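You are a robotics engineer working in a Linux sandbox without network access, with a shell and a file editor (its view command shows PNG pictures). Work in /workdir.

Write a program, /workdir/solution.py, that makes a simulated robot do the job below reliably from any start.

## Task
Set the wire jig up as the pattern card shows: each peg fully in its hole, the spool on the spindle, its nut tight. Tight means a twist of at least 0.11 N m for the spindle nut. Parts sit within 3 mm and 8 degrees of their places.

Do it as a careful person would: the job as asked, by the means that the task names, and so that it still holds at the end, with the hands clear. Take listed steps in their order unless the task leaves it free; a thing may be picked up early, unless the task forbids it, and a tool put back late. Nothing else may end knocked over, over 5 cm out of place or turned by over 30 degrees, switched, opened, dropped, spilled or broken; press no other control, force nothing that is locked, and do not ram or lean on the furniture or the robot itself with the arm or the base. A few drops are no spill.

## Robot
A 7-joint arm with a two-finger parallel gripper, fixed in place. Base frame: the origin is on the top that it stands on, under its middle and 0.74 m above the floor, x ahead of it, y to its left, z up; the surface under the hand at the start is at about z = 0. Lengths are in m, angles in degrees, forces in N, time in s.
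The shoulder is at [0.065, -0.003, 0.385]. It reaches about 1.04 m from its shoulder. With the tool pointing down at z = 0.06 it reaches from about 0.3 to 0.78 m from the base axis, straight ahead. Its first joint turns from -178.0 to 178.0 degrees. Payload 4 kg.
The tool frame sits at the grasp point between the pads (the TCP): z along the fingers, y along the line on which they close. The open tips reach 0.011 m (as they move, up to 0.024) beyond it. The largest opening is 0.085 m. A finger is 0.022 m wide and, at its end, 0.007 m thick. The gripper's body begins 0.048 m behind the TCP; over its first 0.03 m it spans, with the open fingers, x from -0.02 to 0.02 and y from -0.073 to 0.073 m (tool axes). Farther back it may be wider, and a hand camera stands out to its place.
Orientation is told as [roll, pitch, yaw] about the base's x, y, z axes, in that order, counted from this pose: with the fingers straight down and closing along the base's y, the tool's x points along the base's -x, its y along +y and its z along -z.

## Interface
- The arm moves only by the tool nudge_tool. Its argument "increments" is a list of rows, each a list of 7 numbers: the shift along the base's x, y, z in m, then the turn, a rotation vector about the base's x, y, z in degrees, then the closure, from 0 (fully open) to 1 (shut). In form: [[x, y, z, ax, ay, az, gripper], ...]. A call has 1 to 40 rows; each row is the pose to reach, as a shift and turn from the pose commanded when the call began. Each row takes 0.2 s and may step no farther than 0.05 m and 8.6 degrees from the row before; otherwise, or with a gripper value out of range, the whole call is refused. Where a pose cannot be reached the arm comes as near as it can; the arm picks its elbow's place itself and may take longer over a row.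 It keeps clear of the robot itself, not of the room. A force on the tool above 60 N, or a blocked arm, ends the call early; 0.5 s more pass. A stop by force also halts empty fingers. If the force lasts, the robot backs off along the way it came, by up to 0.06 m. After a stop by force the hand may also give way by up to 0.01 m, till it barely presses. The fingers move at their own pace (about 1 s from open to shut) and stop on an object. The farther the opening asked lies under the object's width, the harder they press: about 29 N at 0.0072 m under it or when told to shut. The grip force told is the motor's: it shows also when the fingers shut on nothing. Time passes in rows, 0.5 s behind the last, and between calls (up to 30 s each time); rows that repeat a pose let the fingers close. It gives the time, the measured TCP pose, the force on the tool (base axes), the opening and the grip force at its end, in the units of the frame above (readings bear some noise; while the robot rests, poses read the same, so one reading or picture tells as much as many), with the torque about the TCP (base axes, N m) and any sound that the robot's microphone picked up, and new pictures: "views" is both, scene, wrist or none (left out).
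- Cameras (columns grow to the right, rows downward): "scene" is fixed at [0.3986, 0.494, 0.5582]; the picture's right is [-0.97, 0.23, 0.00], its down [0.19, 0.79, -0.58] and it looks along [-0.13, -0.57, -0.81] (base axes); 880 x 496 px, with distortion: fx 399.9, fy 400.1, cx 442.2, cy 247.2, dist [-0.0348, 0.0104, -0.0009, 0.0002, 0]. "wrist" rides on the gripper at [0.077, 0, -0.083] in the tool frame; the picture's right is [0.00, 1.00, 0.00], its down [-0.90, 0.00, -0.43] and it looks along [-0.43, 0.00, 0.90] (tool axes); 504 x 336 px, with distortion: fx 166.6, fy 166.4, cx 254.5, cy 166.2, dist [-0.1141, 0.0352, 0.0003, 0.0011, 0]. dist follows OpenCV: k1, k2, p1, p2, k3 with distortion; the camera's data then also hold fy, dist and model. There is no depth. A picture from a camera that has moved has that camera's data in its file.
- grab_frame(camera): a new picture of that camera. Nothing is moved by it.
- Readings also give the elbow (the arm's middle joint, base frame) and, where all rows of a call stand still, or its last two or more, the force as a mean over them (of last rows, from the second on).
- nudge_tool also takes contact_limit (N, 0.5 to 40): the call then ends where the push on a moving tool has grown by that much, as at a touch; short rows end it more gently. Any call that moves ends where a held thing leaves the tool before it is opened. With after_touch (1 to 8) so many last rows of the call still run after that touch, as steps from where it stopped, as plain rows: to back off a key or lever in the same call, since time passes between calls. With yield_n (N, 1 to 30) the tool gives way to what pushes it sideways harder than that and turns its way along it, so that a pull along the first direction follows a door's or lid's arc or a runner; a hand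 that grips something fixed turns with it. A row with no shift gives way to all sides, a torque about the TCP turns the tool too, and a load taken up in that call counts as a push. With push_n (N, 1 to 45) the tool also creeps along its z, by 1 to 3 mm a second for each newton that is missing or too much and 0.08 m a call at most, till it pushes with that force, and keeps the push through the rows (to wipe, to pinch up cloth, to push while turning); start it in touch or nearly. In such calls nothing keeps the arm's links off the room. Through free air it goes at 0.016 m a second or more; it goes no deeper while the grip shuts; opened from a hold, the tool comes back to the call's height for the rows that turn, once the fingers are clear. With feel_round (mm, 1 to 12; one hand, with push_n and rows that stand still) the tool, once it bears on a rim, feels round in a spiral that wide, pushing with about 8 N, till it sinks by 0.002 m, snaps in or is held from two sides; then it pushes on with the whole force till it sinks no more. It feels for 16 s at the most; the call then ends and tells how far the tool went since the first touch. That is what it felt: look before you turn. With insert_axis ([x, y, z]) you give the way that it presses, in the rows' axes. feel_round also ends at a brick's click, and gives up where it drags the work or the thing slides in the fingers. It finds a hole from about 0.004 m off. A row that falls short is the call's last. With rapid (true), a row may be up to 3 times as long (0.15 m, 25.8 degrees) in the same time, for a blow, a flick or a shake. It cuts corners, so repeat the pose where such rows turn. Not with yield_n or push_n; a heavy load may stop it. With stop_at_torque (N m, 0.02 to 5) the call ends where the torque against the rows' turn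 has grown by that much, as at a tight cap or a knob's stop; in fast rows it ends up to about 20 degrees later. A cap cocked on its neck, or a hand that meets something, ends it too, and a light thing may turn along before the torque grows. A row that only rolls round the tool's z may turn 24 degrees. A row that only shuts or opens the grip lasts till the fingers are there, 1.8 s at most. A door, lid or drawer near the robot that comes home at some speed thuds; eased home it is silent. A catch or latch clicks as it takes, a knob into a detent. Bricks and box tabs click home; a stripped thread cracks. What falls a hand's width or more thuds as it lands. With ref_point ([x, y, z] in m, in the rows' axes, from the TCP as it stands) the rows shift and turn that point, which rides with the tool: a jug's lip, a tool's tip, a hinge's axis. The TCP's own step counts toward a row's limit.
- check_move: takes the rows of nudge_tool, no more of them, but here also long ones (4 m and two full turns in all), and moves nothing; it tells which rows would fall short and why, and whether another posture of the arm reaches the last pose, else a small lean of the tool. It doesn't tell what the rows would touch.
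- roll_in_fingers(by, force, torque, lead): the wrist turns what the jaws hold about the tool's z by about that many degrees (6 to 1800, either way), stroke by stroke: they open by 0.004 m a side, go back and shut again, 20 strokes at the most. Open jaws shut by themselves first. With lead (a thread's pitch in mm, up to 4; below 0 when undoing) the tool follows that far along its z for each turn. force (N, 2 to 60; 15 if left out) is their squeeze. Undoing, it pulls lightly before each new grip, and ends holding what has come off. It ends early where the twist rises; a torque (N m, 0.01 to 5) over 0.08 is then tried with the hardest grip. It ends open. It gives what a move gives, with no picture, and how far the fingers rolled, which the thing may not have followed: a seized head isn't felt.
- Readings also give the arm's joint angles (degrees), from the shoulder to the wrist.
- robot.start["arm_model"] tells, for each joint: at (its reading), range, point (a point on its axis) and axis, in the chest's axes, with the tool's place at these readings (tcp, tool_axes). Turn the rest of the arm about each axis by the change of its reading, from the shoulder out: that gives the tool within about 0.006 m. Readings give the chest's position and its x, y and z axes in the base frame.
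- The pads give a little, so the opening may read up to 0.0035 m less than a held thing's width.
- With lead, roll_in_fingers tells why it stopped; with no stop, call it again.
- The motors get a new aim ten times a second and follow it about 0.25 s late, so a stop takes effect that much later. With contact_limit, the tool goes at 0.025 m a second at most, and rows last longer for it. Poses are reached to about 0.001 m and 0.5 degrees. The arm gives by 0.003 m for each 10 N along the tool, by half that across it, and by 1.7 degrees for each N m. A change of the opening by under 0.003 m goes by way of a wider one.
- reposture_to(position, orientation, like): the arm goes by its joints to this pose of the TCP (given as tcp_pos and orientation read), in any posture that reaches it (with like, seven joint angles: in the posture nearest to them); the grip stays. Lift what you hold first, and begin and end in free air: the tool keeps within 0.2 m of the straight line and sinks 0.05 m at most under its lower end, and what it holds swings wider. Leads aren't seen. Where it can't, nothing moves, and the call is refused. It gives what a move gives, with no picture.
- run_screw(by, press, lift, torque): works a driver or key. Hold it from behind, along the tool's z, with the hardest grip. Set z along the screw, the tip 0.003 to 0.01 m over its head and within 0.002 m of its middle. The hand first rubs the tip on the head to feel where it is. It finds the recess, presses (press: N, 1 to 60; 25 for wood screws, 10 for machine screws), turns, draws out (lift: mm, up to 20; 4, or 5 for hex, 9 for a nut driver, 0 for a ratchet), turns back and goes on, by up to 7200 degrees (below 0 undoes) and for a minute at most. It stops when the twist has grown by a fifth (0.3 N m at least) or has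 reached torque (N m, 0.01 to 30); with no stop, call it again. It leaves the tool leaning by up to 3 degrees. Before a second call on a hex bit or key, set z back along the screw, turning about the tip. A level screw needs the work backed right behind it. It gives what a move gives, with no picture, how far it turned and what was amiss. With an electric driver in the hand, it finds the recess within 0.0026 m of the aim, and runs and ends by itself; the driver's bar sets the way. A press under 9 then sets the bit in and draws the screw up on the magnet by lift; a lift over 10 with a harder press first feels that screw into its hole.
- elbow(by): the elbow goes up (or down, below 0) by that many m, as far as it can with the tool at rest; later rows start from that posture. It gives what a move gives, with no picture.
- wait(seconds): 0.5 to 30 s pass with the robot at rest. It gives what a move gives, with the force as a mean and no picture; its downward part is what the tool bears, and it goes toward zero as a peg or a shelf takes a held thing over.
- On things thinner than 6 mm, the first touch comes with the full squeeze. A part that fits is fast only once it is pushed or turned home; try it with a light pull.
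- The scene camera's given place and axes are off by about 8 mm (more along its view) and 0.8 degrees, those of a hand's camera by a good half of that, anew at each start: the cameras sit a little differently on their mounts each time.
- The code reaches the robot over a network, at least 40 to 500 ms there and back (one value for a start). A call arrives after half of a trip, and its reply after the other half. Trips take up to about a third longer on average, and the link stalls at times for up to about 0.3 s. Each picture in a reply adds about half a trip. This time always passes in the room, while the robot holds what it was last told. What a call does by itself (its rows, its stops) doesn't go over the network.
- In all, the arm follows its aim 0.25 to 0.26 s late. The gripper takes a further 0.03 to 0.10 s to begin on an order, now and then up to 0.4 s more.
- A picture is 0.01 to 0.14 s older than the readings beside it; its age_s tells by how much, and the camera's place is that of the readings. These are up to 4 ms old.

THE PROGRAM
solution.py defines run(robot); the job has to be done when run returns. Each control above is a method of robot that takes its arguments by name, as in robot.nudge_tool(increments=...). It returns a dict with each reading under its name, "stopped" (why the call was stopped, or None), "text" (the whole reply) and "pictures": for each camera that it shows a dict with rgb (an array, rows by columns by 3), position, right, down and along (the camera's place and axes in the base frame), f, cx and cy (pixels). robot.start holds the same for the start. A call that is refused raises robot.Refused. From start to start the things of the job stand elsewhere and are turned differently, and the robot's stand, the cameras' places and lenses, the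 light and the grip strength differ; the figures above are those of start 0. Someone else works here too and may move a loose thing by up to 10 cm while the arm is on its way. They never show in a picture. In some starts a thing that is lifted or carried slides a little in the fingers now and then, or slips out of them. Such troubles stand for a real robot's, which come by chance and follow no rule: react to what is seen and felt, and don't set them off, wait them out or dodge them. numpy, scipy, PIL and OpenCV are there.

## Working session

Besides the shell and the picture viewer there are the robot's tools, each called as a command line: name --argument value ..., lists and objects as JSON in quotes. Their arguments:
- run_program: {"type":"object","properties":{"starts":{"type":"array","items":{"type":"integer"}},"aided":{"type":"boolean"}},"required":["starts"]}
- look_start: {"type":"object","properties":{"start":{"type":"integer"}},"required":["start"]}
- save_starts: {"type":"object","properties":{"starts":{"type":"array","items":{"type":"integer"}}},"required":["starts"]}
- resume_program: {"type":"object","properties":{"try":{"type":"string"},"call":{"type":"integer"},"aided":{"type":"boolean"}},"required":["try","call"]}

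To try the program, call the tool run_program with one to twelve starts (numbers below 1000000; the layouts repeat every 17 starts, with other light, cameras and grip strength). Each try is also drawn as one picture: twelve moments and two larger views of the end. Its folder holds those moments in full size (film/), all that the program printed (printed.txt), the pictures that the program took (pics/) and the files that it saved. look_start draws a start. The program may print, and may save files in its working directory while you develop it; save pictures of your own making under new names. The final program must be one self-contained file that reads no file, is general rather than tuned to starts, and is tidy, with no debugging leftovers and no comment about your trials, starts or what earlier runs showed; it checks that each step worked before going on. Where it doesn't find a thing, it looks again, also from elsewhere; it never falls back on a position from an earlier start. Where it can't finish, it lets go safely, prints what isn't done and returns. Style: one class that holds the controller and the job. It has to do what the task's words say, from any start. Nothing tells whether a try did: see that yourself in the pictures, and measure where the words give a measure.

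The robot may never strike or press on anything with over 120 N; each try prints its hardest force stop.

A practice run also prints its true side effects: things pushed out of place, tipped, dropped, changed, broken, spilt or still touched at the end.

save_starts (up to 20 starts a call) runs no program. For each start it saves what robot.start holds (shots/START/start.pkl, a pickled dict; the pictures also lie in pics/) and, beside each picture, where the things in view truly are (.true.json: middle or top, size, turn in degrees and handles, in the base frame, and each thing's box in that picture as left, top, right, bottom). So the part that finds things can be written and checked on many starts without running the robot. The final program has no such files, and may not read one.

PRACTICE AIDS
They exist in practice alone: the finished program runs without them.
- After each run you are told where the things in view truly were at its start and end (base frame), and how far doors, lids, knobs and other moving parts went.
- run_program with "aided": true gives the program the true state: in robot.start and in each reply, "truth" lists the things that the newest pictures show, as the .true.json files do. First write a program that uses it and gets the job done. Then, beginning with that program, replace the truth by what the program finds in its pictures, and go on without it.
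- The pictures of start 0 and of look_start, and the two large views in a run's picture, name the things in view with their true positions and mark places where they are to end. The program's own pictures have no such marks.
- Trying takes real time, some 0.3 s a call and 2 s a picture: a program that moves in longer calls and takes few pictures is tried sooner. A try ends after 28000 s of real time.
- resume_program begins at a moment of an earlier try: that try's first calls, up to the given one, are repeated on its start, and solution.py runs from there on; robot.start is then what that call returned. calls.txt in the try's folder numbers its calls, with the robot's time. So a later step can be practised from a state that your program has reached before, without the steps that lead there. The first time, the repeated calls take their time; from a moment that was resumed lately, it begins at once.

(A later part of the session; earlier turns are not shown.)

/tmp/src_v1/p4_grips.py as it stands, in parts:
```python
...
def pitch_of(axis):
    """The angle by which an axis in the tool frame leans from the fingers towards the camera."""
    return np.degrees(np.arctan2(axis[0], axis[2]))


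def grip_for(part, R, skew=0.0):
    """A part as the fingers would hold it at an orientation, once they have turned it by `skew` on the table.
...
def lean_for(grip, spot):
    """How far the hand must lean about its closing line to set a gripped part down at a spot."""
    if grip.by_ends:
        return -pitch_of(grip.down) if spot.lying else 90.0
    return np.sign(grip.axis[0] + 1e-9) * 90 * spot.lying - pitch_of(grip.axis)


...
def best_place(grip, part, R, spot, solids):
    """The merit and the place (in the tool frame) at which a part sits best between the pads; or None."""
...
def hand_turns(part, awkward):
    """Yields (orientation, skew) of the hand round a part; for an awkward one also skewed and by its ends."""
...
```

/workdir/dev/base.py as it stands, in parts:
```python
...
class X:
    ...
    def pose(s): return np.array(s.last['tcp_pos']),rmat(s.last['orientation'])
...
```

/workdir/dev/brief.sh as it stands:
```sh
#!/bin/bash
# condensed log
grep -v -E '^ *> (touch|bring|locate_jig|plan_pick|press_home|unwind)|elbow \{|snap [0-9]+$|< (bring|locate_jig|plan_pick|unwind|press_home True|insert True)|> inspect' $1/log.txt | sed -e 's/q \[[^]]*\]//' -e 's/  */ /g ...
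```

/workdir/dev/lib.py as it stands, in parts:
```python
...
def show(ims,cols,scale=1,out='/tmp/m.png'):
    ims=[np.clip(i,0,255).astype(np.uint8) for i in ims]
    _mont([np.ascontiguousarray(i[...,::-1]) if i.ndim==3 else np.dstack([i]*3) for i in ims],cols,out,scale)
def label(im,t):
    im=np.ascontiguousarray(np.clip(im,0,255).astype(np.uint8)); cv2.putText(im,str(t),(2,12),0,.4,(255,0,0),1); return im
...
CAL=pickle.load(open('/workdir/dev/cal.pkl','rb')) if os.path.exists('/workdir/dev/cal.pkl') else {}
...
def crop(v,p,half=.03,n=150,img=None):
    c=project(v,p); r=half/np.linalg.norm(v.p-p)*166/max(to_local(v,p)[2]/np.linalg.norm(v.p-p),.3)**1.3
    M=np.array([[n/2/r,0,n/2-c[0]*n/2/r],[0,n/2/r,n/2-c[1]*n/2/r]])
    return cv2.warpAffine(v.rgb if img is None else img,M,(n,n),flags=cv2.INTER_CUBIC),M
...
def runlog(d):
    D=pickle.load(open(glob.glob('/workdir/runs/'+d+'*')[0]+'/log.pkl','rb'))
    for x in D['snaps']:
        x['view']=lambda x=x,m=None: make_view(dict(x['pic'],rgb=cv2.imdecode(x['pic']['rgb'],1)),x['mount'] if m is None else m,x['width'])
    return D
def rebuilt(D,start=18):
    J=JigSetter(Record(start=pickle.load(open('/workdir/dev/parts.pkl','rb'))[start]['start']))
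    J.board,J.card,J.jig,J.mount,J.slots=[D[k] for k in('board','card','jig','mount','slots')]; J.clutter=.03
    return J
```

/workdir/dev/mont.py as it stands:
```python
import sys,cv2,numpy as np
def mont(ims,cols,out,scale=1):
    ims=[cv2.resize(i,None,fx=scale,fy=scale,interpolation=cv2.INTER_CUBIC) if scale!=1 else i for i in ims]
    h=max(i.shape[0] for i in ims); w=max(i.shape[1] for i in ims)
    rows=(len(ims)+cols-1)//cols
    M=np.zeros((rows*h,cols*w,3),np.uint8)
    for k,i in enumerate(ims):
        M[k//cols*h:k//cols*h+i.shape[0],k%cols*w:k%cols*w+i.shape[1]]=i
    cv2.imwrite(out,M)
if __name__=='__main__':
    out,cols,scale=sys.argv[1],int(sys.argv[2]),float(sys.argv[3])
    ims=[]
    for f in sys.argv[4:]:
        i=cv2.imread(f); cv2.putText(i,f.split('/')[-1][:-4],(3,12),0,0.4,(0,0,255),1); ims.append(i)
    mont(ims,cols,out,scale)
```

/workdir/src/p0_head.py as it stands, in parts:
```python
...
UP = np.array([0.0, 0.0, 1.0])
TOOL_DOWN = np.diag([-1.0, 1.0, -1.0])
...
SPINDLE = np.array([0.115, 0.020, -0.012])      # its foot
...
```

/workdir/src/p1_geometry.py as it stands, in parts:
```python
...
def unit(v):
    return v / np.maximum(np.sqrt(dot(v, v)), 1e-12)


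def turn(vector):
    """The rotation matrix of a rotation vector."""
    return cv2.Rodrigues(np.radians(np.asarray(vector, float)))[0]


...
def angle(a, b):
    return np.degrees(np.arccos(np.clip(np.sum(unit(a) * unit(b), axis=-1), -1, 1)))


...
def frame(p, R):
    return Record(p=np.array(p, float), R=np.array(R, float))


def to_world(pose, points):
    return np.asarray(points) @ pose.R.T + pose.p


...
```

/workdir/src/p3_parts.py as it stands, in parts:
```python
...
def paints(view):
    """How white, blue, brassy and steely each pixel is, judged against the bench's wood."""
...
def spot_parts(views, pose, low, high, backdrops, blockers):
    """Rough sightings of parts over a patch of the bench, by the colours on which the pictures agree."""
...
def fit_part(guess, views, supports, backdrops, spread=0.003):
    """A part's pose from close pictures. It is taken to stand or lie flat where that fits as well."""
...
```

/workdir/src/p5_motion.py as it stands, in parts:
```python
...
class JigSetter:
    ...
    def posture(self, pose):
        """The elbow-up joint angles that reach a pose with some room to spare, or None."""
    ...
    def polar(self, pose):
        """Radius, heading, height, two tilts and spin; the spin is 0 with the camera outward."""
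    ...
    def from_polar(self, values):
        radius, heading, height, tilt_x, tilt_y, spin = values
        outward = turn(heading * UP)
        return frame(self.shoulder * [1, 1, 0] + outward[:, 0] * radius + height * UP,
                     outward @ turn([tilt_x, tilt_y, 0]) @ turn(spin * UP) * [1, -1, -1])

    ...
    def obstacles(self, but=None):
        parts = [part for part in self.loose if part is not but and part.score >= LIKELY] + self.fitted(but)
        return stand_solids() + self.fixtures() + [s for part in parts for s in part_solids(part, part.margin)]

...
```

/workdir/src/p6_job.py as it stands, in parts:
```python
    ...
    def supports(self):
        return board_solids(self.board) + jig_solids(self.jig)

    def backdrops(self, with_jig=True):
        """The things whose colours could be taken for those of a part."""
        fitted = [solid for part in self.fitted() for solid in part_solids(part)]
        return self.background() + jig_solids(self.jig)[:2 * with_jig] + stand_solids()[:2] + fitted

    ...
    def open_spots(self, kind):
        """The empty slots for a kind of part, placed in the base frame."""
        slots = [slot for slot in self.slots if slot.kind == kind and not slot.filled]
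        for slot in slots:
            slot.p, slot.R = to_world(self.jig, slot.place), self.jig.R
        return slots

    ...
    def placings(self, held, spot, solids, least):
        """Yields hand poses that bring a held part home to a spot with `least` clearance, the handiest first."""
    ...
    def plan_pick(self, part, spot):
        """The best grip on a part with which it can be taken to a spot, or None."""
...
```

View /workdir/runs/014_start94/film.png

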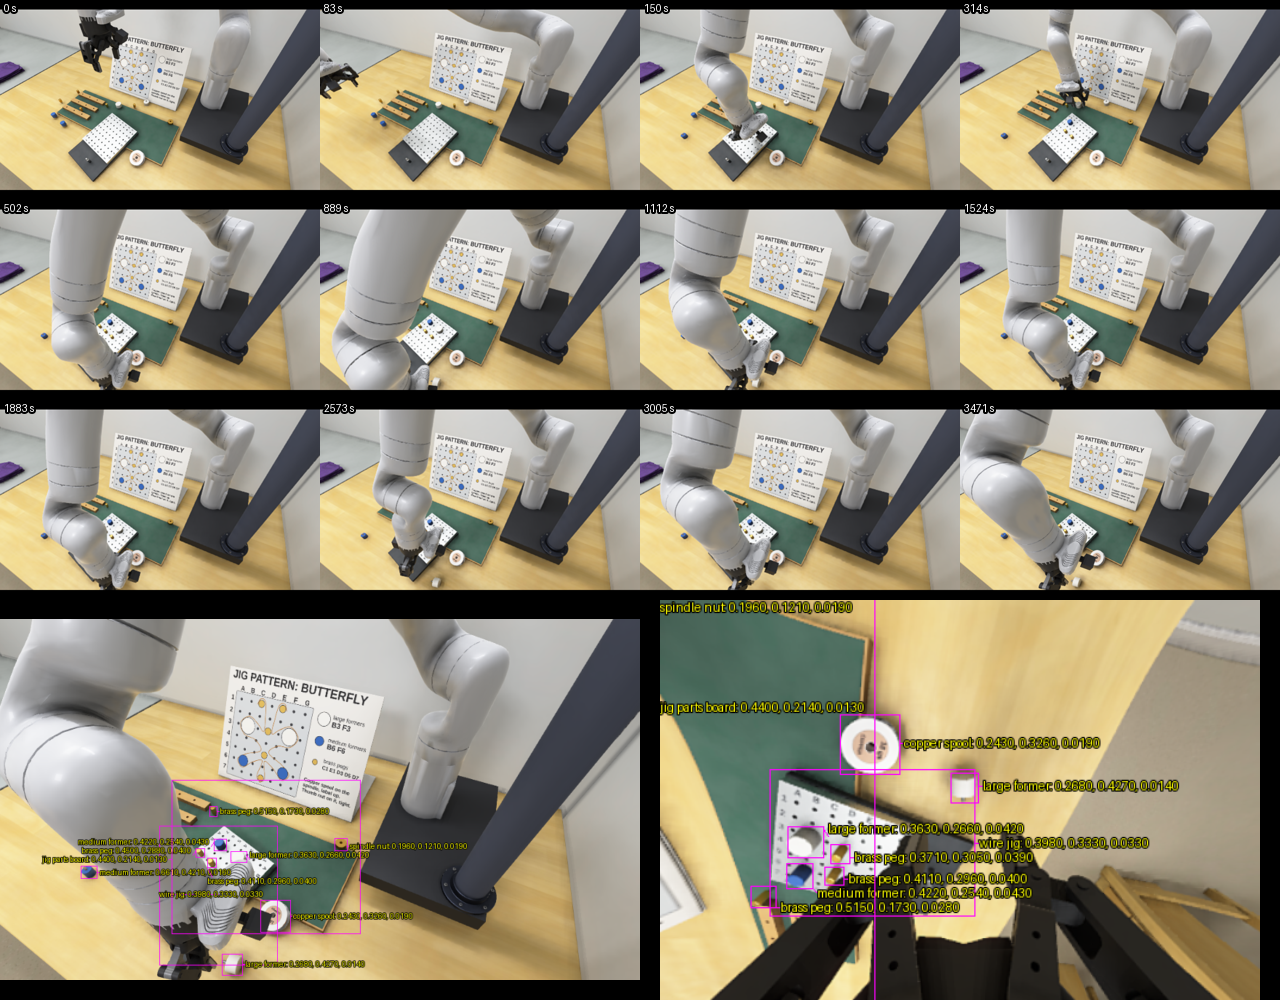

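```bash
cd /workdir && bash dev/brief.sh runs/014_start93 200 | grep -n -A75 'inspect spool' | cut -c1-220 | head -110
```

```text
165: < inspect spool[ 313.2 -200.3 23. ] 1.11 err [-0.8 -0.3 0. ] tilt 0/0 26s
166- > pick spool[ 313.2 -200.3 23. ] 1.11 spool[ 0. 0. 12.8] 0.00 @790/1216
167- seen_at 1.10 spool
168- < touch -0.0009 F [-0.6, 0.3, -0.4] 3s
169- < pick None held [ 0. 0. 12.4] pitch 10 w 0.0532 17s
170- > insert spool on the spindle @808/1233
171- > line_up spool on the spindle @808/1233
172- snap 79 in hand err [-0.7 -0.3 -0.6] tilt 5/5
173- < line_up True 7s
174- < touch 0.0144 F [-0.4, -0.1, -0.3] 8s
175- * nudge_tool {'feel_round': 3} [276.7 -59. 47. ] F [0.4, 1.4, 0.6] SANK  ('went', [0.0001, -0.0006, 0.0001]) ('stopped in row 3', 'it sank and bears again, or is held from two sides; the commanded po
176- > is_seated spool on the spindle @831/1274
177- < press_home inf 1s
178- < press_home inf 2s
179- < is_seated False 10s
180- > survey_jig @837/1284
181- label 0.07
182- label -0.10
183- label -0.16
184- label -0.02
185- > recover @849/1321
186- > survey @863/1333
187- < survey None l0.38 n0.66 51s
188- > survey_jig @894/1384
189- label 0.22
190- label -0.16
191- > survey @927/1428
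192- < survey None l0.32 l0.28 b0.24 n0.55 104s
193- > survey_jig @986/1532
194- label 0.22
195- label -0.17
196- label -0.12
197- > survey @1034/1591
198- < survey None l0.26 n0.70 48s
199- > survey_jig @1060/1639
200- label 0.25
201- label 0.00
202- label 0.00
203- > survey @1096/1690
204- < survey None l0.31 l0.28 b0.24 n0.56 111s
205- > survey_jig @1157/1801
206- label 0.24
207- label -0.20
208- > survey @1201/1852
209- < survey None l0.26 n0.70 52s
210- > survey_jig @1230/1904
211- label -0.01
212- label -0.01
213- label -0.13
214- > survey @1262/1949
215- < survey None l0.33 l0.29 b0.22 n0.56 102s
216- > survey_jig @1321/2051
217- label 0.23
218- label 0.00
219- label -0.12
220- > survey @1367/2106
221- < survey None l0.26 n0.70 50s
222- > survey_jig @1397/2156
223- label 0.22
224- label -0.17
225- label -0.01
226- > recover @1422/2193
227-END 1434.9 2201
```

View /workdir/runs/014_start93/film.png

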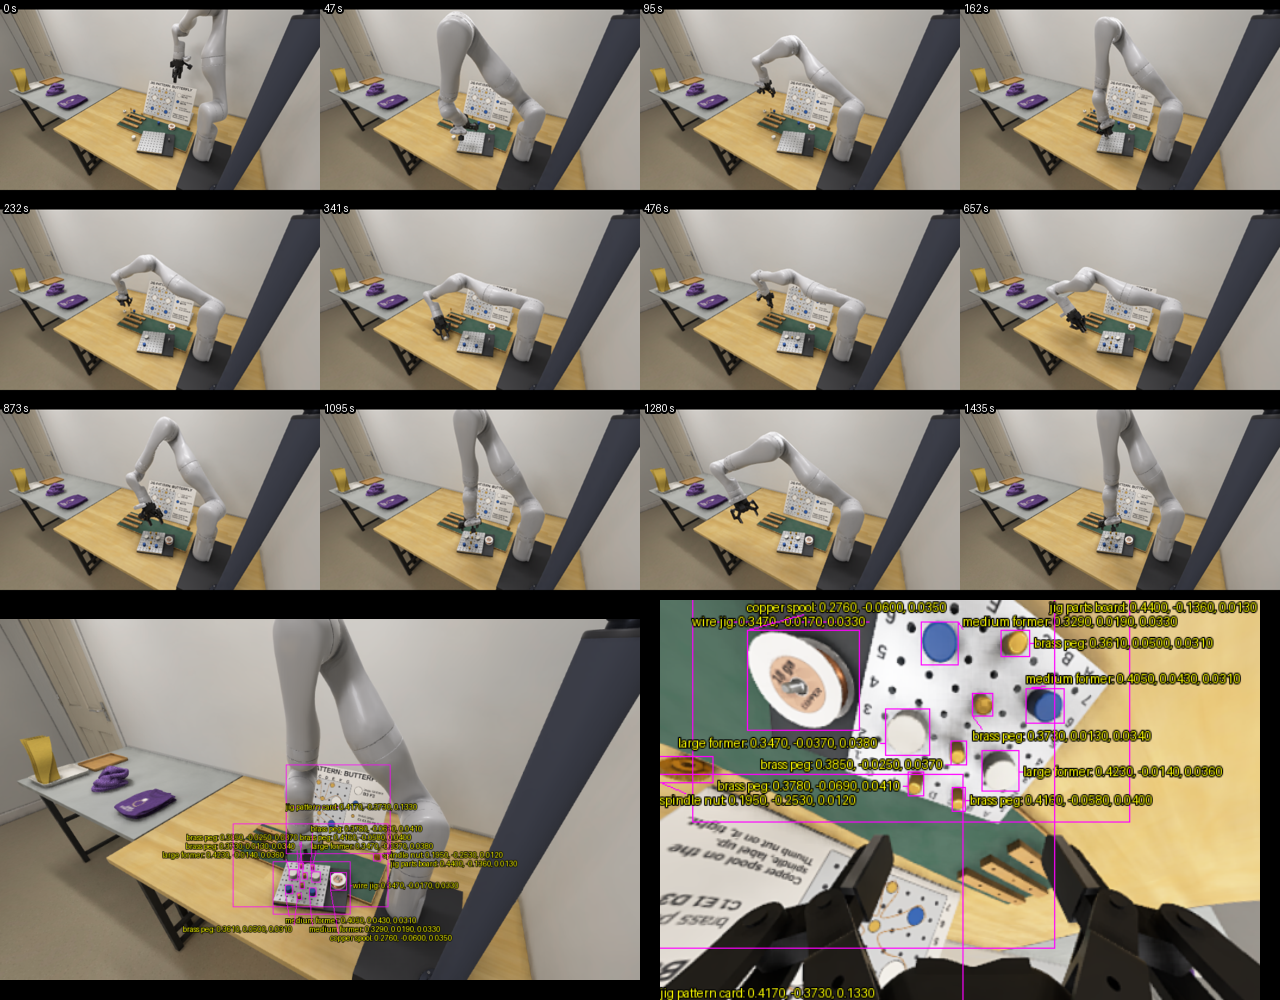

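```bash
cd /workdir && cat > /tmp/t1.py <<'E'
exec(open('/workdir/dev/lib.py').read())
D=runlog('014_start93'); J=rebuilt(D)
print(J.arm.limits, J.shoulder, J.upper_arm,J.forearm,J.hand_length)
print(J.jig.p,J.jig.R)
def bend(pose):
    wrist = pose.p - J.hand_length * pose.R[:, 2] - J.shoulder
    span, a, b = np.linalg.norm(wrist), J.upper_arm, J.forearm
    return np.degrees(np.arccos(np.clip((span ** 2 - a * a - b * b) / (2 * a * b), -1, 1))),span
for h in (0.03,0.045,0.06,0.08):
    p=to_world(J.jig,SPINDLE+UP*h); pose=frame(p,J.jig.R@TOOL_DOWN); print(h,p,bend(pose),bend(frame(p,TOOL_DOWN)))
for s in CAL:
    j=CAL[s]['jig']; p=to_world(j,SPINDLE+UP*.045); print(s,s%17,p,np.hypot(*p[:2]).round(3),np.round(bend(frame(p,j.R@TOOL_DOWN)),3),[round(bend(frame(to_world(j,[x,y,.03]),j.R@TOOL_DOWN))[0]) for x in(-.06,.06) for y in (-.06,.06)])
E
python /tmp/t1.py; grep -h 'q \[' runs/01[234]*/log.txt | sed -e 's/.*q \[\([^]]*\)\].*/\1/' | awk '{print $4}' | sort -n | tail -3
```

```text
[[-175. -126. -175.    2. -175. -117. -175.]
 [ 175.  126.  175.  145.  175.  117.  175.]] [0.06  0.    0.385] 0.42082161540078816 0.31446226074503886 0.30940009494182635
[ 0.378 -0.007  0.031] [[-0.956  0.294 -0.006]
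 [-0.294 -0.952  0.092]
 [ 0.022  0.09   0.996]]
0.03 [ 0.274 -0.058  0.053] (np.float64(150.05125946778352), np.float64(0.21599167619862872)) (np.float64(148.69417359734774), np.float64(0.22326207525367067))
0.045 [ 0.274 -0.057  0.068] (np.float64(150.31216342498433), np.float64(0.21459991643292553)) (np.float64(148.96132840566673), np.float64(0.22182693431717834))
0.06 [ 0.274 -0.055  0.083] (np.float64(150.3774789780658), np.float64(0.2142518239804365)) (np.float64(149.04067383592246), np.float64(0.22140104636279337))
0.08 [ 0.274 -0.054  0.103] (np.float64(150.15880414964323), np.float64(0.21541774301771052)) (np.float64(148.85252780249684), np.float64(0.22241118688857017))
18 1 [0.521 0.187 0.067] 0.554 [96.164  0.498] [115, 130, 97, 110]
20 3 [0.48 0.12 0.07] 0.495 [107.481   0.443] [111, 88, 120, 97]
34 0 [0.411 0.048 0.067] 0.414 [124.728   0.354] [101, 91, 123, 112]
36 2 [0.435 0.179 0.067] 0.47 [112.89    0.416] [128, 144, 113, 126]
37 3 [0.479 0.12  0.07 ] 0.494 [107.569   0.443] [111, 88, 121, 97]
38 4 [0.446 0.084 0.067] 0.454 [116.895   0.395] [90, 80, 114, 103]
39 5 [0.446 0.084 0.067] 0.454 [116.975   0.395] [90, 80, 114, 103]
40 6 [0.216 0.281 0.058] 0.355 [129.508   0.328] [111, 132, 115, 137]
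41 7 [0.725 0.257 0.067] 0.769 [28.539  0.713] [91, 79, 61, 46]
42 8 [ 0.275 -0.057  0.069] 0.28 [149.991   0.216] [122, 117, 144, 138]
43 9 [0.395 0.418 0.059] 0.575 [83.091  0.555] [105, 120, 85, 98]
44 10 [0.34  0.119 0.067] 0.361 [133.827   0.304] [104, 99, 127, 122]
45 11 [0.461 0.122 0.067] 0.476 [112.379   0.419] [96, 80, 116, 99]
46 12 [0.725 0.256 0.067] 0.769 [28.477  0.713] [91, 79, 61, 46]
47 13 [0.375 0.155 0.066] 0.406 [125.087   0.352] [94, 89, 118, 113]
48 14 [0.331 0.371 0.066] 0.497 [104.469   0.458] [94, 118, 91, 115]
49 15 [0.311 0.223 0.067] 0.383 [127.779   0.337] [107, 128, 112, 135]
50 16 [0.725 0.255 0.067] 0.768 [29.228  0.712] [91, 79, 62, 46]
141.
141.
141.
```

```bash
cd /workdir && cat > /tmp/t2.py <<'E'
exec(open('/workdir/dev/lib.py').read())
D=runlog('014_start94'); J=rebuilt(D)
x=[x for x in D['snaps'] if x['stack'][-1:]==['pick']][-1]
print([t for t in x['truth'] if 'large' in t['name']], x['hand'].R, J.polar(x['hand']))
for s,f in zip(J.slots,x['filled']): s.filled=f
print([(s.name,s.filled) for s in J.slots])
ax=-x['hand'].R[:,0]; ax[2]=0; ax=unit(ax)
J.aim=J.from_polar([.5,60,.2,0,0,0])
spot=J.open_spots('large former')[0]
for yaw in range(0,360,30):
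    part=Record(kind='large former',p=np.array([.2634,.4266,.014]),axis=turn(yaw*UP)@ax,margin=.0015,score=.7); J.loose=[part]
    g=J.plan_pick(part,spot); print(yaw,part.axis,g and (pitch_of(g.axis),g.p))
part=Record(kind='large former',p=np.array([.2634,.4266,.014]),axis=ax,margin=.0015,score=.7); J.loose=[part]
solids=J.obstacles(but=part)
for R,skew in hand_turns(part,False):
    grip=grip_for(part,R,skew); lean=lean_for(grip,spot)
    if abs(lean)<62 and abs(R[2,1])<.1:
        po=J.posture(frame(part.p-R[:,2]*.02,R)); pl=best_place(grip,part,R,spot,solids)
        if pl: grip.p=pl[1]
        print(round(lean),round(angle(R[:,2],-UP)),np.round(J.polar(frame(part.p,R))[3:]),po and np.round(po),pl,pl and len(list(J.placings(grip,spot,solids,.003))))
E
python /tmp/t2.py
```

```text
[{'name': 'large former', 'centre': [0.363, 0.266, 0.042], 'size': [0.028, 0.028, 0.031], 'yaw': -46.0, 'tilt': 4, 'foot_top_z': [0.025, 0.059]}, {'name': 'large former', 'centre': [0.268, 0.428, 0.014], 'size': [0.028, 0.028, 0.031], 'yaw': -75.0, 'tilt': 90, 'foot_top_z': [-0.006, 0.033]}] [[-0.972 -0.237  0.   ]
 [-0.237  0.972 -0.002]
 [ 0.    -0.002 -1.   ]] [  0.472  64.488   0.09   -0.063   0.077 129.212]
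[('brass peg in D3', True), ('brass peg in D5', True), ('large former in B3', True), ('large former in F3', False), ('medium former in B6', True), ('medium former in F6', False), ('brass peg in D7', True), ('brass peg in C1', False), ('brass peg in E1', False), ('spool on the spindle', False), ('nut tight on the spindle', False)]
0 [0.972 0.237 0.   ] (np.float64(-55.0), array([-0.002,  0.   ,  0.018]))
30 [0.723 0.691 0.   ] (np.float64(45.0), array([0.   , 0.   , 0.017]))
60 [0.281 0.96  0.   ] (np.float64(49.99999999999999), array([0.   , 0.   , 0.017]))
90 [-0.237  0.972  0.   ] (np.float64(45.0), array([0.   , 0.   , 0.017]))
120 [-0.691  0.723  0.   ] (np.float64(55.0), array([0.002, 0.   , 0.018]))
150 [-0.96   0.281  0.   ] (np.float64(44.99999999999999), array([0.   , 0.   , 0.017]))
180 [-0.972 -0.237  0.   ] (np.float64(-45.0), array([0.   , 0.   , 0.017]))
210 [-0.723 -0.691  0.   ] (np.float64(-45.0), array([0.   , 0.   , 0.017]))
240 [-0.281 -0.96   0.   ] (np.float64(-44.99999999999999), array([0.   , 0.   , 0.017]))
270 [ 0.237 -0.972  0.   ] (np.float64(-45.0), array([0.   , 0.   , 0.017]))
300 [ 0.691 -0.723  0.   ] (np.float64(-45.0), array([0.   , 0.   , 0.017]))
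330 [ 0.96  -0.281  0.   ] (np.float64(54.99999999999999), array([0.002, 0.   , 0.018]))
-55 35 [-27. -22. -51.] None (np.float64(15.76224865769059), array([0.002, 0.   , 0.018])) 3
-50 40 [-31. -25. -51.] None (np.float64(15.414956530691864), array([0.   , 0.   , 0.017])) 5
-45 45 [-35. -28. -51.] None (np.float64(15.36669555172591), array([0.   , 0.   , 0.017])) 6
-40 50 [-39. -32. -51.] None (np.float64(15.199369320358025), array([-0.001,  0.   ,  0.017])) 11
-30 60 [-46. -38. -51.] None (np.float64(15.43679045875443), array([-0.001,  0.   ,  0.017])) 12
30 60 [-46. -38. 129.] None (np.float64(15.436790458754428), array([0.001, 0.   , 0.017])) 12
40 50 [-39. -32. 129.] None (np.float64(15.199369320358018), array([0.001, 0.   , 0.017])) 9
45 45 [-35. -28. 129.] None (np.float64(15.366695551725922), array([0.   , 0.   , 0.017])) 7
50 40 [-31. -25. 129.] None (np.float64(15.414956530691864), array([0.   , 0.   , 0.017])) 5
55 35 [-27. -22. 129.] [ 87.  60.   0. 117. 102.  34.   6.] (np.float64(15.76224865769059), array([-0.002,  0.   ,  0.018])) 4
```

```bash
cd /workdir && bash dev/brief.sh runs/014_start88 230 | grep -A62 -m1 'inspect nut' | cut -c1-230; bash dev/brief.sh runs/014_start96 200 | grep -B8 -A14 'missed'; grep -h REFUSED runs/014*/log.txt
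```

```text
 < inspect nut[215.4 68.1 21. ] 1.05 err [0.4 0.1 0. ] tilt 0/0 27s
 > pick nut[215.4 68.1 21. ] 1.05 nut[ 5. 0. 18.7] 0.00 @763/1152
 seen_at 0.76 nut
 < touch 0.0000 F [-0.1, -0.2, 0.4] 3s
 < pick None held [ 4.6 0. 19.1] pitch 20 w 0.0244 21s
 > set_down @785/1173
 < touch 0.0060 F [-1.0, -0.5, 0.5] 5s
 < inspect nut[593.1 246.3 9. ] 1.07 err [ 1.1 0.3 -0. ] tilt 0/0 31s
 > pick nut[593.1 246.3 9. ] 1.07 nut[ 0. 0. 19.7] 0.00 @807/1218
 seen_at 0.80 nut
 < touch -0.0003 F [-0.2, -0.3, 0.0] 3s
 < pick None held [ 0. 0. 19.6] pitch 0 w 0.0243 16s
 > insert nut tight on the spindle @824/1234
 > line_up nut tight on the spindle @824/1234
 snap 86 in hand err [ 0.3 -0.5 -0.6] tilt 4/5
 snap 87 in hand err [ 1.1 -0.4 -0.2] tilt 4/5
 snap 88 in hand err [ 0.6 -0.8 0.5] tilt 4/4
 snap 89 in hand err [0.7 0.7 0.3] tilt 4/5
 < line_up False 30s
 < insert False 30s
 > recover @837/1264
 > set_down @840/1267
 < touch 0.0058 F [-0.2, 0.6, 0.3] 4s
 < inspect nut[612.5 246.4 9. ] 0.97 err [ 0.5 0.4 -0. ] tilt 0/0 28s
 > pick nut[612.5 246.4 9. ] 0.97 nut[ 0. 0. 19.7] 0.00 @864/1306
 seen_at 0.81 nut
 < touch -0.0010 F [0.1, -0.2, 0.7] 3s
 < pick None held [-0.2 0. 19.8] pitch 0 w 0.0244 15s
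 > insert nut tight on the spindle @882/1321
 > line_up nut tight on the spindle @882/1321
 snap 94 in hand err [-0.8 0.2 0.1] tilt 4/5
 snap 95 in hand err [ 0.6 -0.7 0. ] tilt 4/4
 snap 96 in hand err [ 0.2 -0. 0.2] tilt 4/5
 snap 97 in hand err [-0.1 -0.5 -0.6] tilt 4/4
 < line_up True 37s
 < touch 0.0107 F [-0.7, -0.3, 0.6] 6s
 > tighten nut tight on the spindle @906/1367
 > screw_down 0.0065 @906/1367
 * roll_in_fingers {'by': 1800.0} [479.5 122. 82.4] F [0.3, -0.2, -0.4] None  ('fingers rolled', 820.0) ('strokes', 6)
 * roll_in_fingers {'by': 1800.0} [479.4 122. 79.5] F [-0.9, -0.2, 0.3] None  ('fingers rolled', 900.0) ('strokes', 6)
 * roll_in_fingers {'by': 1340.0} [479.4 122.1 78.3] F [-0.1, 0.2, 0.5] the twist at the wrist rose to the torque asked for  ('fingers rolled', 425.0) ('strokes', 5)
 < screw_down True 368s
 < touch 0.0107 F [0.5, -0.5, 0.3] 5s
 < press_home 0.0007 9s
 < tighten True 378s
 > review @1100/1744
 * reposture_to {} [399.4 253. 170. ] F [-0.2, -0.1, 0.1] None
 seen_at 0.30 brass peg
 seen_at 0.30 brass peg
 > is_seated brass peg in D5 @1132/1784
 * reposture_to {} [418.2 228.9 169.9] F [0.2, -0.6, 0.0] None
 < touch 0.0102 F [0.1, 0.4, 0.5] 6s
 < press_home 0.0002 28s
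 < is_seated True 28s
 seen_at 0.08 large former
 > is_seated large former in B3 @1158/1812
 < touch 0.0102 F [-1.0, 0.0, 0.8] 6s
 < press_home 0.0002 10s
 < is_seated True 10s
 seen_at 0.08 large former
 > is_seated large former in F3 @1166/1822
 < touch 0.0103 F [0.6, -0.8, 1.5] 5s
 < press_home 0.0003 10s
 < touch 0.0004 F [-0.4, -0.4, -0.5] 3s
 < pick None held [-2.1 0. 19.3] pitch -110 w 0.0198 17s
 > set_down @352/591
 < touch 0.0177 F [0.1, -0.4, 0.6] 3s
 < inspect medium former[369.2 372.6 19.1] 0.70 err [ 6.3 -1.2 -8. ] tilt 23/90 20s
 > pick medium former[369.2 372.6 19.1] 0.70 medium former[ 0. 0. 17.] 0.00 @371/627
 seen_at 0.60 medium former
 < touch -0.0001 F [0.3, -0.3, 0.8] 3s
 ! pick the fingers missed the medium former
 > recover @387/640
 < inspect large former[751.4 315.5 21. ] 0.78 err [-0.6 -0.5 -0.5] tilt 0/0 18s
 > pick large former[751.4 315.5 21. ] 0.78 large former[ 0. 0. 16.5] 0.00 @401/661
 seen_at 0.64 large former
 < touch -0.0000 F [0.4, -0.5, -0.2] 2s
 < pick None held [ 0. 0. 16.4] pitch 10 w 0.0273 11s
 > insert large former in B3 @416/673
 > line_up large former in B3 @416/673
 snap 47 in hand err [-0.1 -1.5 0.8] tilt 0/0
 < line_up True 5s
 < touch 0.0046 F [1.7, -1.0, 0.6] 5s
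 > is_seated large former in B3 @428/688
 < touch 0.0104 F [0.2, 0.1, 1.1] 3s
 < press_home 0.0004 7s
      * REFUSED reposture_to it found no way there; nothing moved
     * REFUSED reposture_to it found no way there; nothing moved
     * REFUSED reposture_to it found no way there; nothing moved
      * REFUSED reposture_to it found no way there; nothing moved
      * REFUSED reposture_to it found no way there; nothing moved
```

```bash
cd /workdir && grep -A26 -m1 'insert nut' runs/014_start88/log.txt | cut -c1-200; grep -B12 -A6 -m1 'touch 0.0177' runs/014_start96/log.txt | cut -c1-200; grep -B3 -A4 REFUSED runs/014*/log.txt | cut -c1-220 | head -60
cat > /tmp/t3.py <<'E'
exec(open('/workdir/dev/lib.py').read())
D=runlog('014_start96')
S=[x for x in D['snaps'] if 330<x['clock']<390]
print([(x['clock'],x['stack']) for x in S])
for t in S[-1]['truth']: print(t)
show([label(x['view']().rgb,x['clock']) for x in S[-6:]],3)
E
python /tmp/t3.py
```

```text
 > insert nut tight on the spindle @824/1234
  > line_up nut tight on the spindle @824/1234
   > bring nut tight on the spindle @824/1234
   < bring pose[479.8 121.6  76.4][ -4.   1. -20.]  2s
     snap 86 in hand err [ 0.3 -0.5 -0.6] tilt 4/5
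   > locate_jig . @826/1237
   < locate_jig None [456.7 231.   28.5] [19.3  4.2 -1.1] 2s
   > bring nut tight on the spindle @826/1240
   < bring pose[499.1 125.5  76.6][ -4.   1. -19.]  3s
     snap 87 in hand err [ 1.1 -0.4 -0.2] tilt 4/5
   > locate_jig . @829/1244
      snap 88 in hand err [ 0.6 -0.8  0.5] tilt 4/4
   < locate_jig None [437.8 227.   28.7] [ 0.4  0.2 -0.8] 11s
   > bring nut tight on the spindle @833/1255
   < bring pose[480.3 121.6  76.8][ -4.   1. -20.]  4s
     snap 89 in hand err [0.7 0.7 0.3] tilt 4/5
   > locate_jig . @837/1260
   < locate_jig None [456.7 230.8  28. ] [19.3  4.1 -1.6] 4s
  < line_up False  30s
 < insert False  30s
 > recover @837/1264
  > set_down @840/1267
   > bring standing @840/1267
   < bring pose[612.  246.   28.6][  0.  -0. -24.]  2s
   > touch . 0.0140 @841/1269
   < touch 0.0058 F [-0.2, 0.6, 0.3] 4s
 > inspect nut[612.9 246.1   8.8] 1.00 @851/1277
 > plan_pick medium former[843.9 197.2  10. ] 0.86 lying @330/569
 < plan_pick medium former[-1.  0. 19.] 0.00  6s
 > pick medium former[843.9 197.2  10. ] 0.86 medium former[-1.  0. 19.] 0.00 @330/575
    snap 38
    seen_at 0.64 medium former
  > touch . 0.0080 @345/585
  < touch 0.0004 F [-0.4, -0.4, -0.5] 3s
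 < pick None held [-2.1  0.  19.3] pitch -110 w 0.0198 17s
 > set_down @352/591
  > bring lying @352/591
  < bring pose[364.9 371.5  28.9][ -7. -19. -21.]  5s
  > touch . 0.0140 @356/596
  < touch 0.0177 F [0.1, -0.4, 0.6] 3s
 > inspect medium former[368.7 374.8  21.7] 1.00 @362/603
 < inspect medium former[369.2 372.6  19.1] 0.70 err [ 6.3 -1.2 -8. ] tilt 23/90 20s
 > plan_pick medium former[369.2 372.6  19.1] 0.70 medium former in F6 @371/622
 < plan_pick medium former[ 0.  0. 17.] 0.00  4s
 > pick medium former[369.2 372.6  19.1] 0.70 medium former[ 0.  0. 17.] 0.00 @371/627
    snap 42
runs/014_start87/log.txt-     snap 76 in hand err [ 0.5 -0.   0.9] tilt 0/0
runs/014_start87/log.txt-   > locate_jig . @776/1221
runs/014_start87/log.txt-      * elbow {'by': 0.3} [428.9  69.9 100.2] F [0.2, -0.1, -0.6] q [-38.  61. -12. 139.  63. -45.  30.] None ('out of reach, approached as far as the arm can', 'row 1')
runs/014_start87/log.txt:      * REFUSED reposture_to it found no way there; nothing moved
runs/014_start87/log.txt-      * reposture_to {} [429.5 -37.6 164.1] F [0.0, -0.5, 0.6] q [-25.  29. -18. 134.  41.   4.  30.] None
runs/014_start87/log.txt-      * reposture_to {} [361.3  24.4 220.8] F [0.2, -0.1, 0.0] q [  2.  17.  -3. 128.   1.  35.  62.] None
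runs/014_start87/log.txt-      snap 77 in hand err [0.2 0.5 0.7] tilt 50/50
runs/014_start87/log.txt-   < locate_jig None [383.   74.8  33.7] [ 0.8 -0.1 -1.3] 27s
--
runs/014_start93/log.txt- > set_down @317/509
runs/014_start93/log.txt-  > bring lying @317/509
runs/014_start93/log.txt-     * elbow {'by': 0.3} [ 774.2 -197.8   91.8] F [-0.3, -0.2, -1.1] q [  2.  66.  10.  83. -76. -25.  36.] None ('out of reach, approached as far as the arm can', 'row 1')
runs/014_start93/log.txt:     * REFUSED reposture_to it found no way there; nothing moved
runs/014_start93/log.txt:     * REFUSED reposture_to it found no way there; nothing moved
runs/014_start93/log.txt-     * reposture_to {} [839.3 -14.9 196.4] F [0.5, 0.1, -0.2] q [  1.  53.   6.  80. -70.   8.  34.] None
runs/014_start93/log.txt-     * reposture_to {} [799.7 108.4 183.2] F [-0.3, -0.7, 0.3] q [ -1.  58.   4.  67. -52.  42.  14.] None
runs/014_start93/log.txt-     * reposture_to {} [573.9  34.1 220.4] F [-0.3, 0.1, -0.5] q [ -6.  67.  -1.  39. -16. 110. -25.] None
runs/014_start93/log.txt-  < bring pose[573.7  34.1  26.1][ 22.  33. -34.]  22s
--
runs/014_start96/log.txt-     * elbow {'by': 0.3} [437.3 213.9 108.1] F [-0.6, 0.2, -0.8] q [ 21.  44. -12. 109.  18.  29. -16.] None ('out of reach, approached as far as the arm can', 'row 1')
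runs/014_start96/log.txt-     * elbow {'by': 0.3} [413.  223.5 103.6] F [0.1, 0.4, 0.0] q [   5.   45.  -11.  130.   64.  -21. -101.] None ('out of reach, approached as far as the arm can', 'row 1')
runs/014_start96/log.txt-   > unwind -54.0805 @55/108
runs/014_start96/log.txt:      * REFUSED reposture_to it found no way there; nothing moved
runs/014_start96/log.txt-      * reposture_to {} [670.8 125.  347. ] F [-0.5, -0.1, 0.1] q [  19.   26.   -3.  101.   58.   25. -107.] None
runs/014_start96/log.txt-      * reposture_to {} [493.3 248.1 379.8] F [-0.4, 0.1, -0.4] q [ 30.  27.   0.  76.   0.  77. -54.] None
runs/014_start96/log.txt-   < unwind True  8s
runs/014_start96/log.txt-  < calibrate None [480.6 236.6  33.5] [-0.2 -0.7 -1.4][ 2.8 -5.2 -2.3  0.  -0.1  0.6 -0.2 -0.9 -1.4] 59s
--
runs/014_start96/log.txt- > insert medium former in B6 @212/374
runs/014_start96/log.txt-  > line_up medium former in B6 @212/374
runs/014_start96/log.txt-   > bring medium former in B6 @212/374
runs/014_start96/log.txt:      * REFUSED reposture_to it found no way there; nothing moved
runs/014_start96/log.txt-      * reposture_to {} [372.4 578.5 215. ] F [-0.2, -0.1, -0.3] q [ 48.  42.  -9.  95. -47.  16.  -5.] None
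runs/014_start96/log.txt-      * reposture_to {} [469.9 286.6 279.6] F [-0.7, -0.2, -0.1] q [ 26.  51.  -0.  58. -15.  97. -30.] None
runs/014_start96/log.txt-   < bring pose[470.  286.9  59.4][ 19.  23. -41.]  21s
runs/014_start96/log.txt-     snap 27 in hand err [-0.  -0.3  0.5] tilt 0/1
[(344.8, ['pick']), (366.6, ['inspect']), (368.7, ['inspect']), (370.8, ['inspect']), (381.8, ['pick'])]
{'name': 'wire jig', 'centre': [0.469, 0.206, 0.035], 'size': [0.233, 0.166, 0.046], 'yaw': -111.0, 'tilt': 0, 'foot_top_z': [0.012, 0.058]}
{'name': 'large former', 'centre': [0.752, 0.316, 0.016], 'size': [0.028, 0.028, 0.031], 'yaw': 38.0, 'tilt': 0, 'foot_top_z': [0.0, 0.031]}
{'name': 'large former', 'centre': [0.697, 0.253, 0.028], 'size': [0.028, 0.028, 0.031], 'yaw': 33.0, 'tilt': 0, 'foot_top_z': [0.012, 0.043]}
{'name': 'medium former', 'centre': [0.457, 0.288, 0.039], 'size': [0.02, 0.02, 0.031], 'yaw': 73.0, 'tilt': 0, 'foot_top_z': [0.023, 0.054]}
{'name': 'medium former', 'centre': [0.364, 0.372, 0.022], 'size': [0.02, 0.02, 0.031], 'yaw': 120.0, 'tilt': 90, 'foot_top_z': [0.01, 0.033]}
{'name': 'brass peg', 'centre': [0.627, 0.049, 0.016], 'size': [0.012, 0.012, 0.031], 'yaw': -93.0, 'tilt': 0, 'foot_top_z': [0.0, 0.031]}
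{'name': 'brass peg', 'centre': [0.631, 0.139, 0.021], 'size': [0.012, 0.012, 0.031], 'yaw': -177.0, 'tilt': 60, 'foot_top_z': [0.007, 0.035]}
{'name': 'brass peg', 'centre': [0.635, 0.315, 0.016], 'size': [0.012, 0.012, 0.031], 'yaw': 35.0, 'tilt': 0, 'foot_top_z': [0.0, 0.031]}
{'name': 'brass peg', 'centre': [0.658, 0.201, 0.03], 'size': [0.012, 0.012, 0.031], 'yaw': 136.0, 'tilt': 5, 'foot_top_z': [0.014, 0.046]}
{'name': 'brass peg', 'centre': [0.364, 0.377, 0.006], 'size': [0.012, 0.012, 0.031], 'yaw': 60.0, 'tilt': 90, 'foot_top_z': [-0.001, 0.013]}
{'name': 'copper spool', 'centre': [0.267, 0.088, 0.023], 'size': [0.054, 0.054, 0.022], 'yaw': -97.0, 'tilt': 0, 'foot_top_z': [0.012, 0.035]}
{'name': 'spindle nut', 'centre': [0.238, 0.2, 0.019], 'size': [0.025, 0.025, 0.014], 'yaw': -59.0, 'tilt': 0, 'foot_top_z': [0.012, 0.026]}
{'name': 'jig parts board', 'centre': [0.49, 0.164, 0.013], 'size': [0.58, 0.19, 0.026], 'yaw': 180.0, 'tilt': 0, 'foot_top_z': [0.0, 0.026]}
```

View /tmp/m.png

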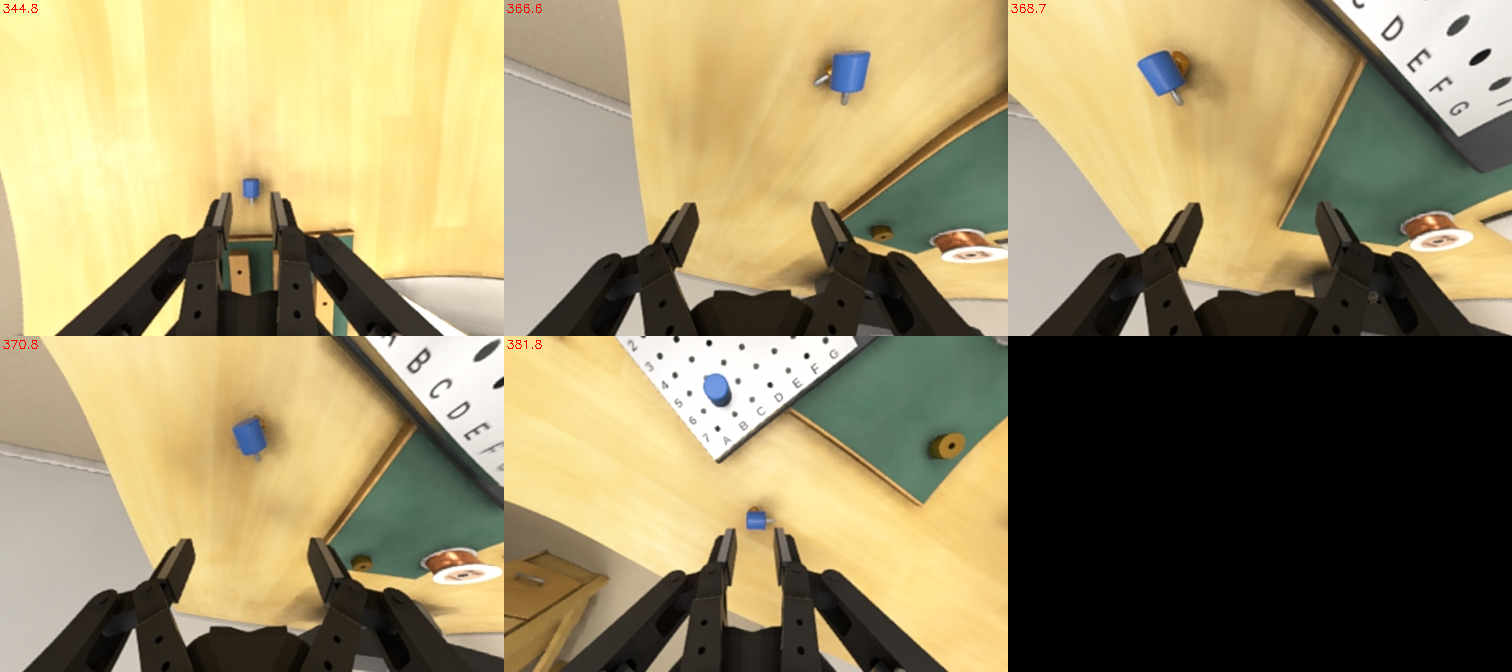

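```bash
cd /workdir && bash dev/brief.sh runs/014_start96 200 | grep -B30 -m1 'touch 0.0177' | head -24; python - <<'E'
import re,glob,numpy as np
n=0
for f in sorted(glob.glob('/workdir/runs/01[1-4]*/log.txt')):
    for l in open(f):
        m=re.search(r'< locate_jig None \[.*?\] \[(.*?)\]',l)
        if m and m.group(1).strip():
            e=np.array(m.group(1).split(),float); n+=1
            if np.linalg.norm(e[:2])>2.5: print(f[14:25],l.strip())
print(n)
E
grep -c '> inspect' runs/01[234]*/log.txt | tr '\n' ' '; echo; grep -c '< inspect' runs/01[234]*/log.txt | cut -d: -f2 | tr '\n' ' '
```

```text
 < inspect medium former[368.9 373.4 10. ] 0.87 err [-0.8 -0.3 0. ] tilt 90/90 23s
 > pick medium former[368.9 373.4 10. ] 0.87 medium former[-3. 0. 20.] 0.00 @192/358
 seen_at 0.60 medium former
 < touch 0.0004 F [0.5, 0.1, -0.4] 3s
 < pick None held [-3.1 0. 20.1] pitch 30 w 0.0196 17s
 > insert medium former in B6 @212/374
 > line_up medium former in B6 @212/374
 * REFUSED reposture_to it found no way there; nothing moved
 * reposture_to {} [372.4 578.5 215. ] F [-0.2, -0.1, -0.3] None
 * reposture_to {} [469.9 286.6 279.6] F [-0.7, -0.2, -0.1] None
 snap 27 in hand err [-0. -0.3 0.5] tilt 0/1
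 < line_up True 25s
 < touch 0.0056 F [0.9, 0.4, 1.0] 5s
 > is_seated medium former in B6 @238/408
 < touch 0.0104 F [0.1, -0.6, 0.4] 4s
 < press_home 0.0004 7s
 < is_seated True 7s
 < inspect brass peg[781.4 38.2 4.5] 1.03 err [-1.1 -0.3 -1.4] tilt 90/90 41s
 > pick brass peg[781.4 38.2 4.5] 1.03 brass peg[ 0. 0. 21.2] 0.00 @259/485
 seen_at 0.87 brass peg
 < touch 0.0003 F [0.9, -0.3, 0.0] 2s
 < pick None held [ 0.5 0. 20.7] pitch -90 w 0.0118 20s
 > set_down @292/505
 < touch 0.0042 F [0.0, -0.2, 1.5] 4s
012_start61 < locate_jig None [378.9 242.5  34.6] [-28.9  27.9  -0.3] 2s
013_start71 < locate_jig None [435.3 225.1  28.9] [-2.  -1.6 -0.7] 2s
014_start88 < locate_jig None [456.7 231.   28.5] [19.3  4.2 -1.1] 2s
014_start88 < locate_jig None [456.7 230.8  28. ] [19.3  4.1 -1.6] 4s
317
runs/012_start53/log.txt:0 runs/012_start54/log.txt:0 runs/012_start56/log.txt:14 runs/012_start57/log.txt:13 runs/012_start58/log.txt:12 runs/012_start59/log.txt:0 runs/012_start60/log.txt:15 runs/012_start61/log.txt:14 runs/012_start62/log.txt:16 runs/012_start64/log.txt:15 runs/012_start65/log.txt:19 runs/012_start67/log.txt:13 runs/013_start69/log.txt:11 runs/013_start70/log.txt:18 runs/013_start71/log.txt:14 runs/013_start72/log.txt:11 runs/013_start77/log.txt:10 runs/013_start80/log.txt:11 runs/013_start83/log.txt:13 runs/014_start100/log.txt:13 runs/014_start87/log.txt:15 runs/014_start88/log.txt:14 runs/014_start90/log.txt:12 runs/014_start91/log.txt:12 runs/014_start93/log.txt:12 runs/014_start94/log.txt:90 runs/014_start96/log.txt:16 
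0 0 14 12 12 0 14 13 16 15 18 12 11 18 13 11 10 11 13 13 15 14 12 12 12 89 15 
```

```bash
cd /workdir && grep -A8 -m1 'touch 0.0042 F \[0.0, -0.2, 1.5' runs/014_start96/log.txt | cut -c1-200; grep -B8 -A8 -e '-28.9  27.9' runs/012_start61/log.txt | cut -c1-160
cat > /tmp/t3.py <<'E'
exec(open('/workdir/dev/lib.py').read())
D=runlog('014_start96')
S=[x for x in D['snaps'] if 295<x['clock']<318]
print([(x['clock'],x['stack']) for x in S])
J=rebuilt(D)
V=[x['view']() for x in S if x['stack'][-1]=='inspect'][:3]
T=[t for t in S[0]['truth'] if t['name']=='brass peg' and abs(t['centre'][0]-.364)<.02][0]; print(T)
p=np.array(T['centre'])
G=spot_parts(V,frame(p*[1,1,0],np.eye(3)),(-.08,-.08),(.08,.08),J.backdrops(),J.supports()); print(G)
for g in G: print(fit_part(g,V,J.supports(),J.backdrops()))
ims=[crop(v,p,.03,250)[0] for v in V]+[crop(v,p,.03,250,paints(v)[...,2]*255)[0] for v in V]
D=runlog('014_start88')
ims2=[label(D['snaps'][i]['view']().rgb,i) for i in (86,87,88)]
show(ims,6,out='/tmp/a.png'); show(ims2,3,out='/tmp/b.png')
a,b=cv2.imread('/tmp/a.png'),cv2.imread('/tmp/b.png'); w=max(a.shape[1],b.shape[1])
cv2.imwrite('/tmp/m.png',np.vstack([np.pad(i,((0,0),(0,w-i.shape[1]),(0,0))) for i in (a,b)]))
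E
python /tmp/t3.py
```

```text
  < touch 0.0042 F [0.0, -0.2, 1.5] 4s
 > inspect brass peg[369.5 373.7   4.2] 1.00 @303/516
 > inspect medium former[844.9 197.9  10. ] 0.76 @312/537
 < inspect medium former[843.9 197.2  10. ] 0.86 err [-0.6 -0.6  0. ] tilt 90/90 31s
 > plan_pick medium former[843.9 197.2  10. ] 0.86 medium former in F6 @330/567
 > plan_pick medium former[843.9 197.2  10. ] 0.86 lying @330/569
 < plan_pick medium former[-1.  0. 19.] 0.00  6s
 > pick medium former[843.9 197.2  10. ] 0.86 medium former[-1.  0. 19.] 0.00 @330/575
    snap 38
 < pick None held [ 0.1  0.  21.7] pitch 55 w 0.0197 18s
 > insert medium former in F6 @602/848
  > bring medium former in F6 @602/848
     * elbow {'by': 0.3} [356.6 380.8  91.3] F [-0.4, 0.6, 0.6] q [ 40.  67.  -2.  64. -16.  80. 155.] None ('out of reach, approached as far as the arm can', '
     * reposture_to {} [335.4 223.1 219.4] F [-0.1, -0.1, 0.2] q [ 78.  42.  -4. 124.  62.  63.  14.] None
  < bring pose[335.6 222.7  56.4][-51. -20. 111.]  22s
    snap 80 in hand err [ 0.1  0.4 -0.1] tilt 0/0
  > locate_jig . @618/871
  < locate_jig None [378.9 242.5  34.6] [-28.9  27.9  -0.3] 2s
  > bring medium former in F6 @618/873
  < bring pose[307.1 251.6  57.4][-53. -13. 104.]  3s
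    snap 81 in hand err [-0.3  0.4  0.3] tilt 0/0
  > locate_jig . @621/877
     snap 82 in hand err [-0.3  0.6  0.8] tilt 41/41
  < locate_jig None [407.8 214.   34.4] [ 0.1 -0.8 -0.6] 8s
  > bring medium former in F6 @624/886
     * elbow {'by': 0.3} [411.  228.9 122.1] F [1.0, 0.5, 0.2] q [ 44.  41.   1. 112.  28.  32.  76.] None ('out of reach, approached as far as the arm can', 'r
[(308.2, ['inspect']), (310.4, ['inspect']), (312.5, ['inspect'])]
{'name': 'brass peg', 'centre': [0.364, 0.377, 0.006], 'size': [0.012, 0.012, 0.031], 'yaw': 60.0, 'tilt': 90, 'foot_top_z': [-0.001, 0.013]}
[namespace(kind='nut', p=array([0.368, 0.373, 0.006]), axis=array([-0., -0., -1.]), margin=0.011, score=np.float32(0.4775195))]
namespace(kind='nut', p=array([0.369, 0.375, 0.012]), axis=array([-0.483, -0.825,  0.294]), margin=0.0015, score=np.float64(0.4752110242843628))
```

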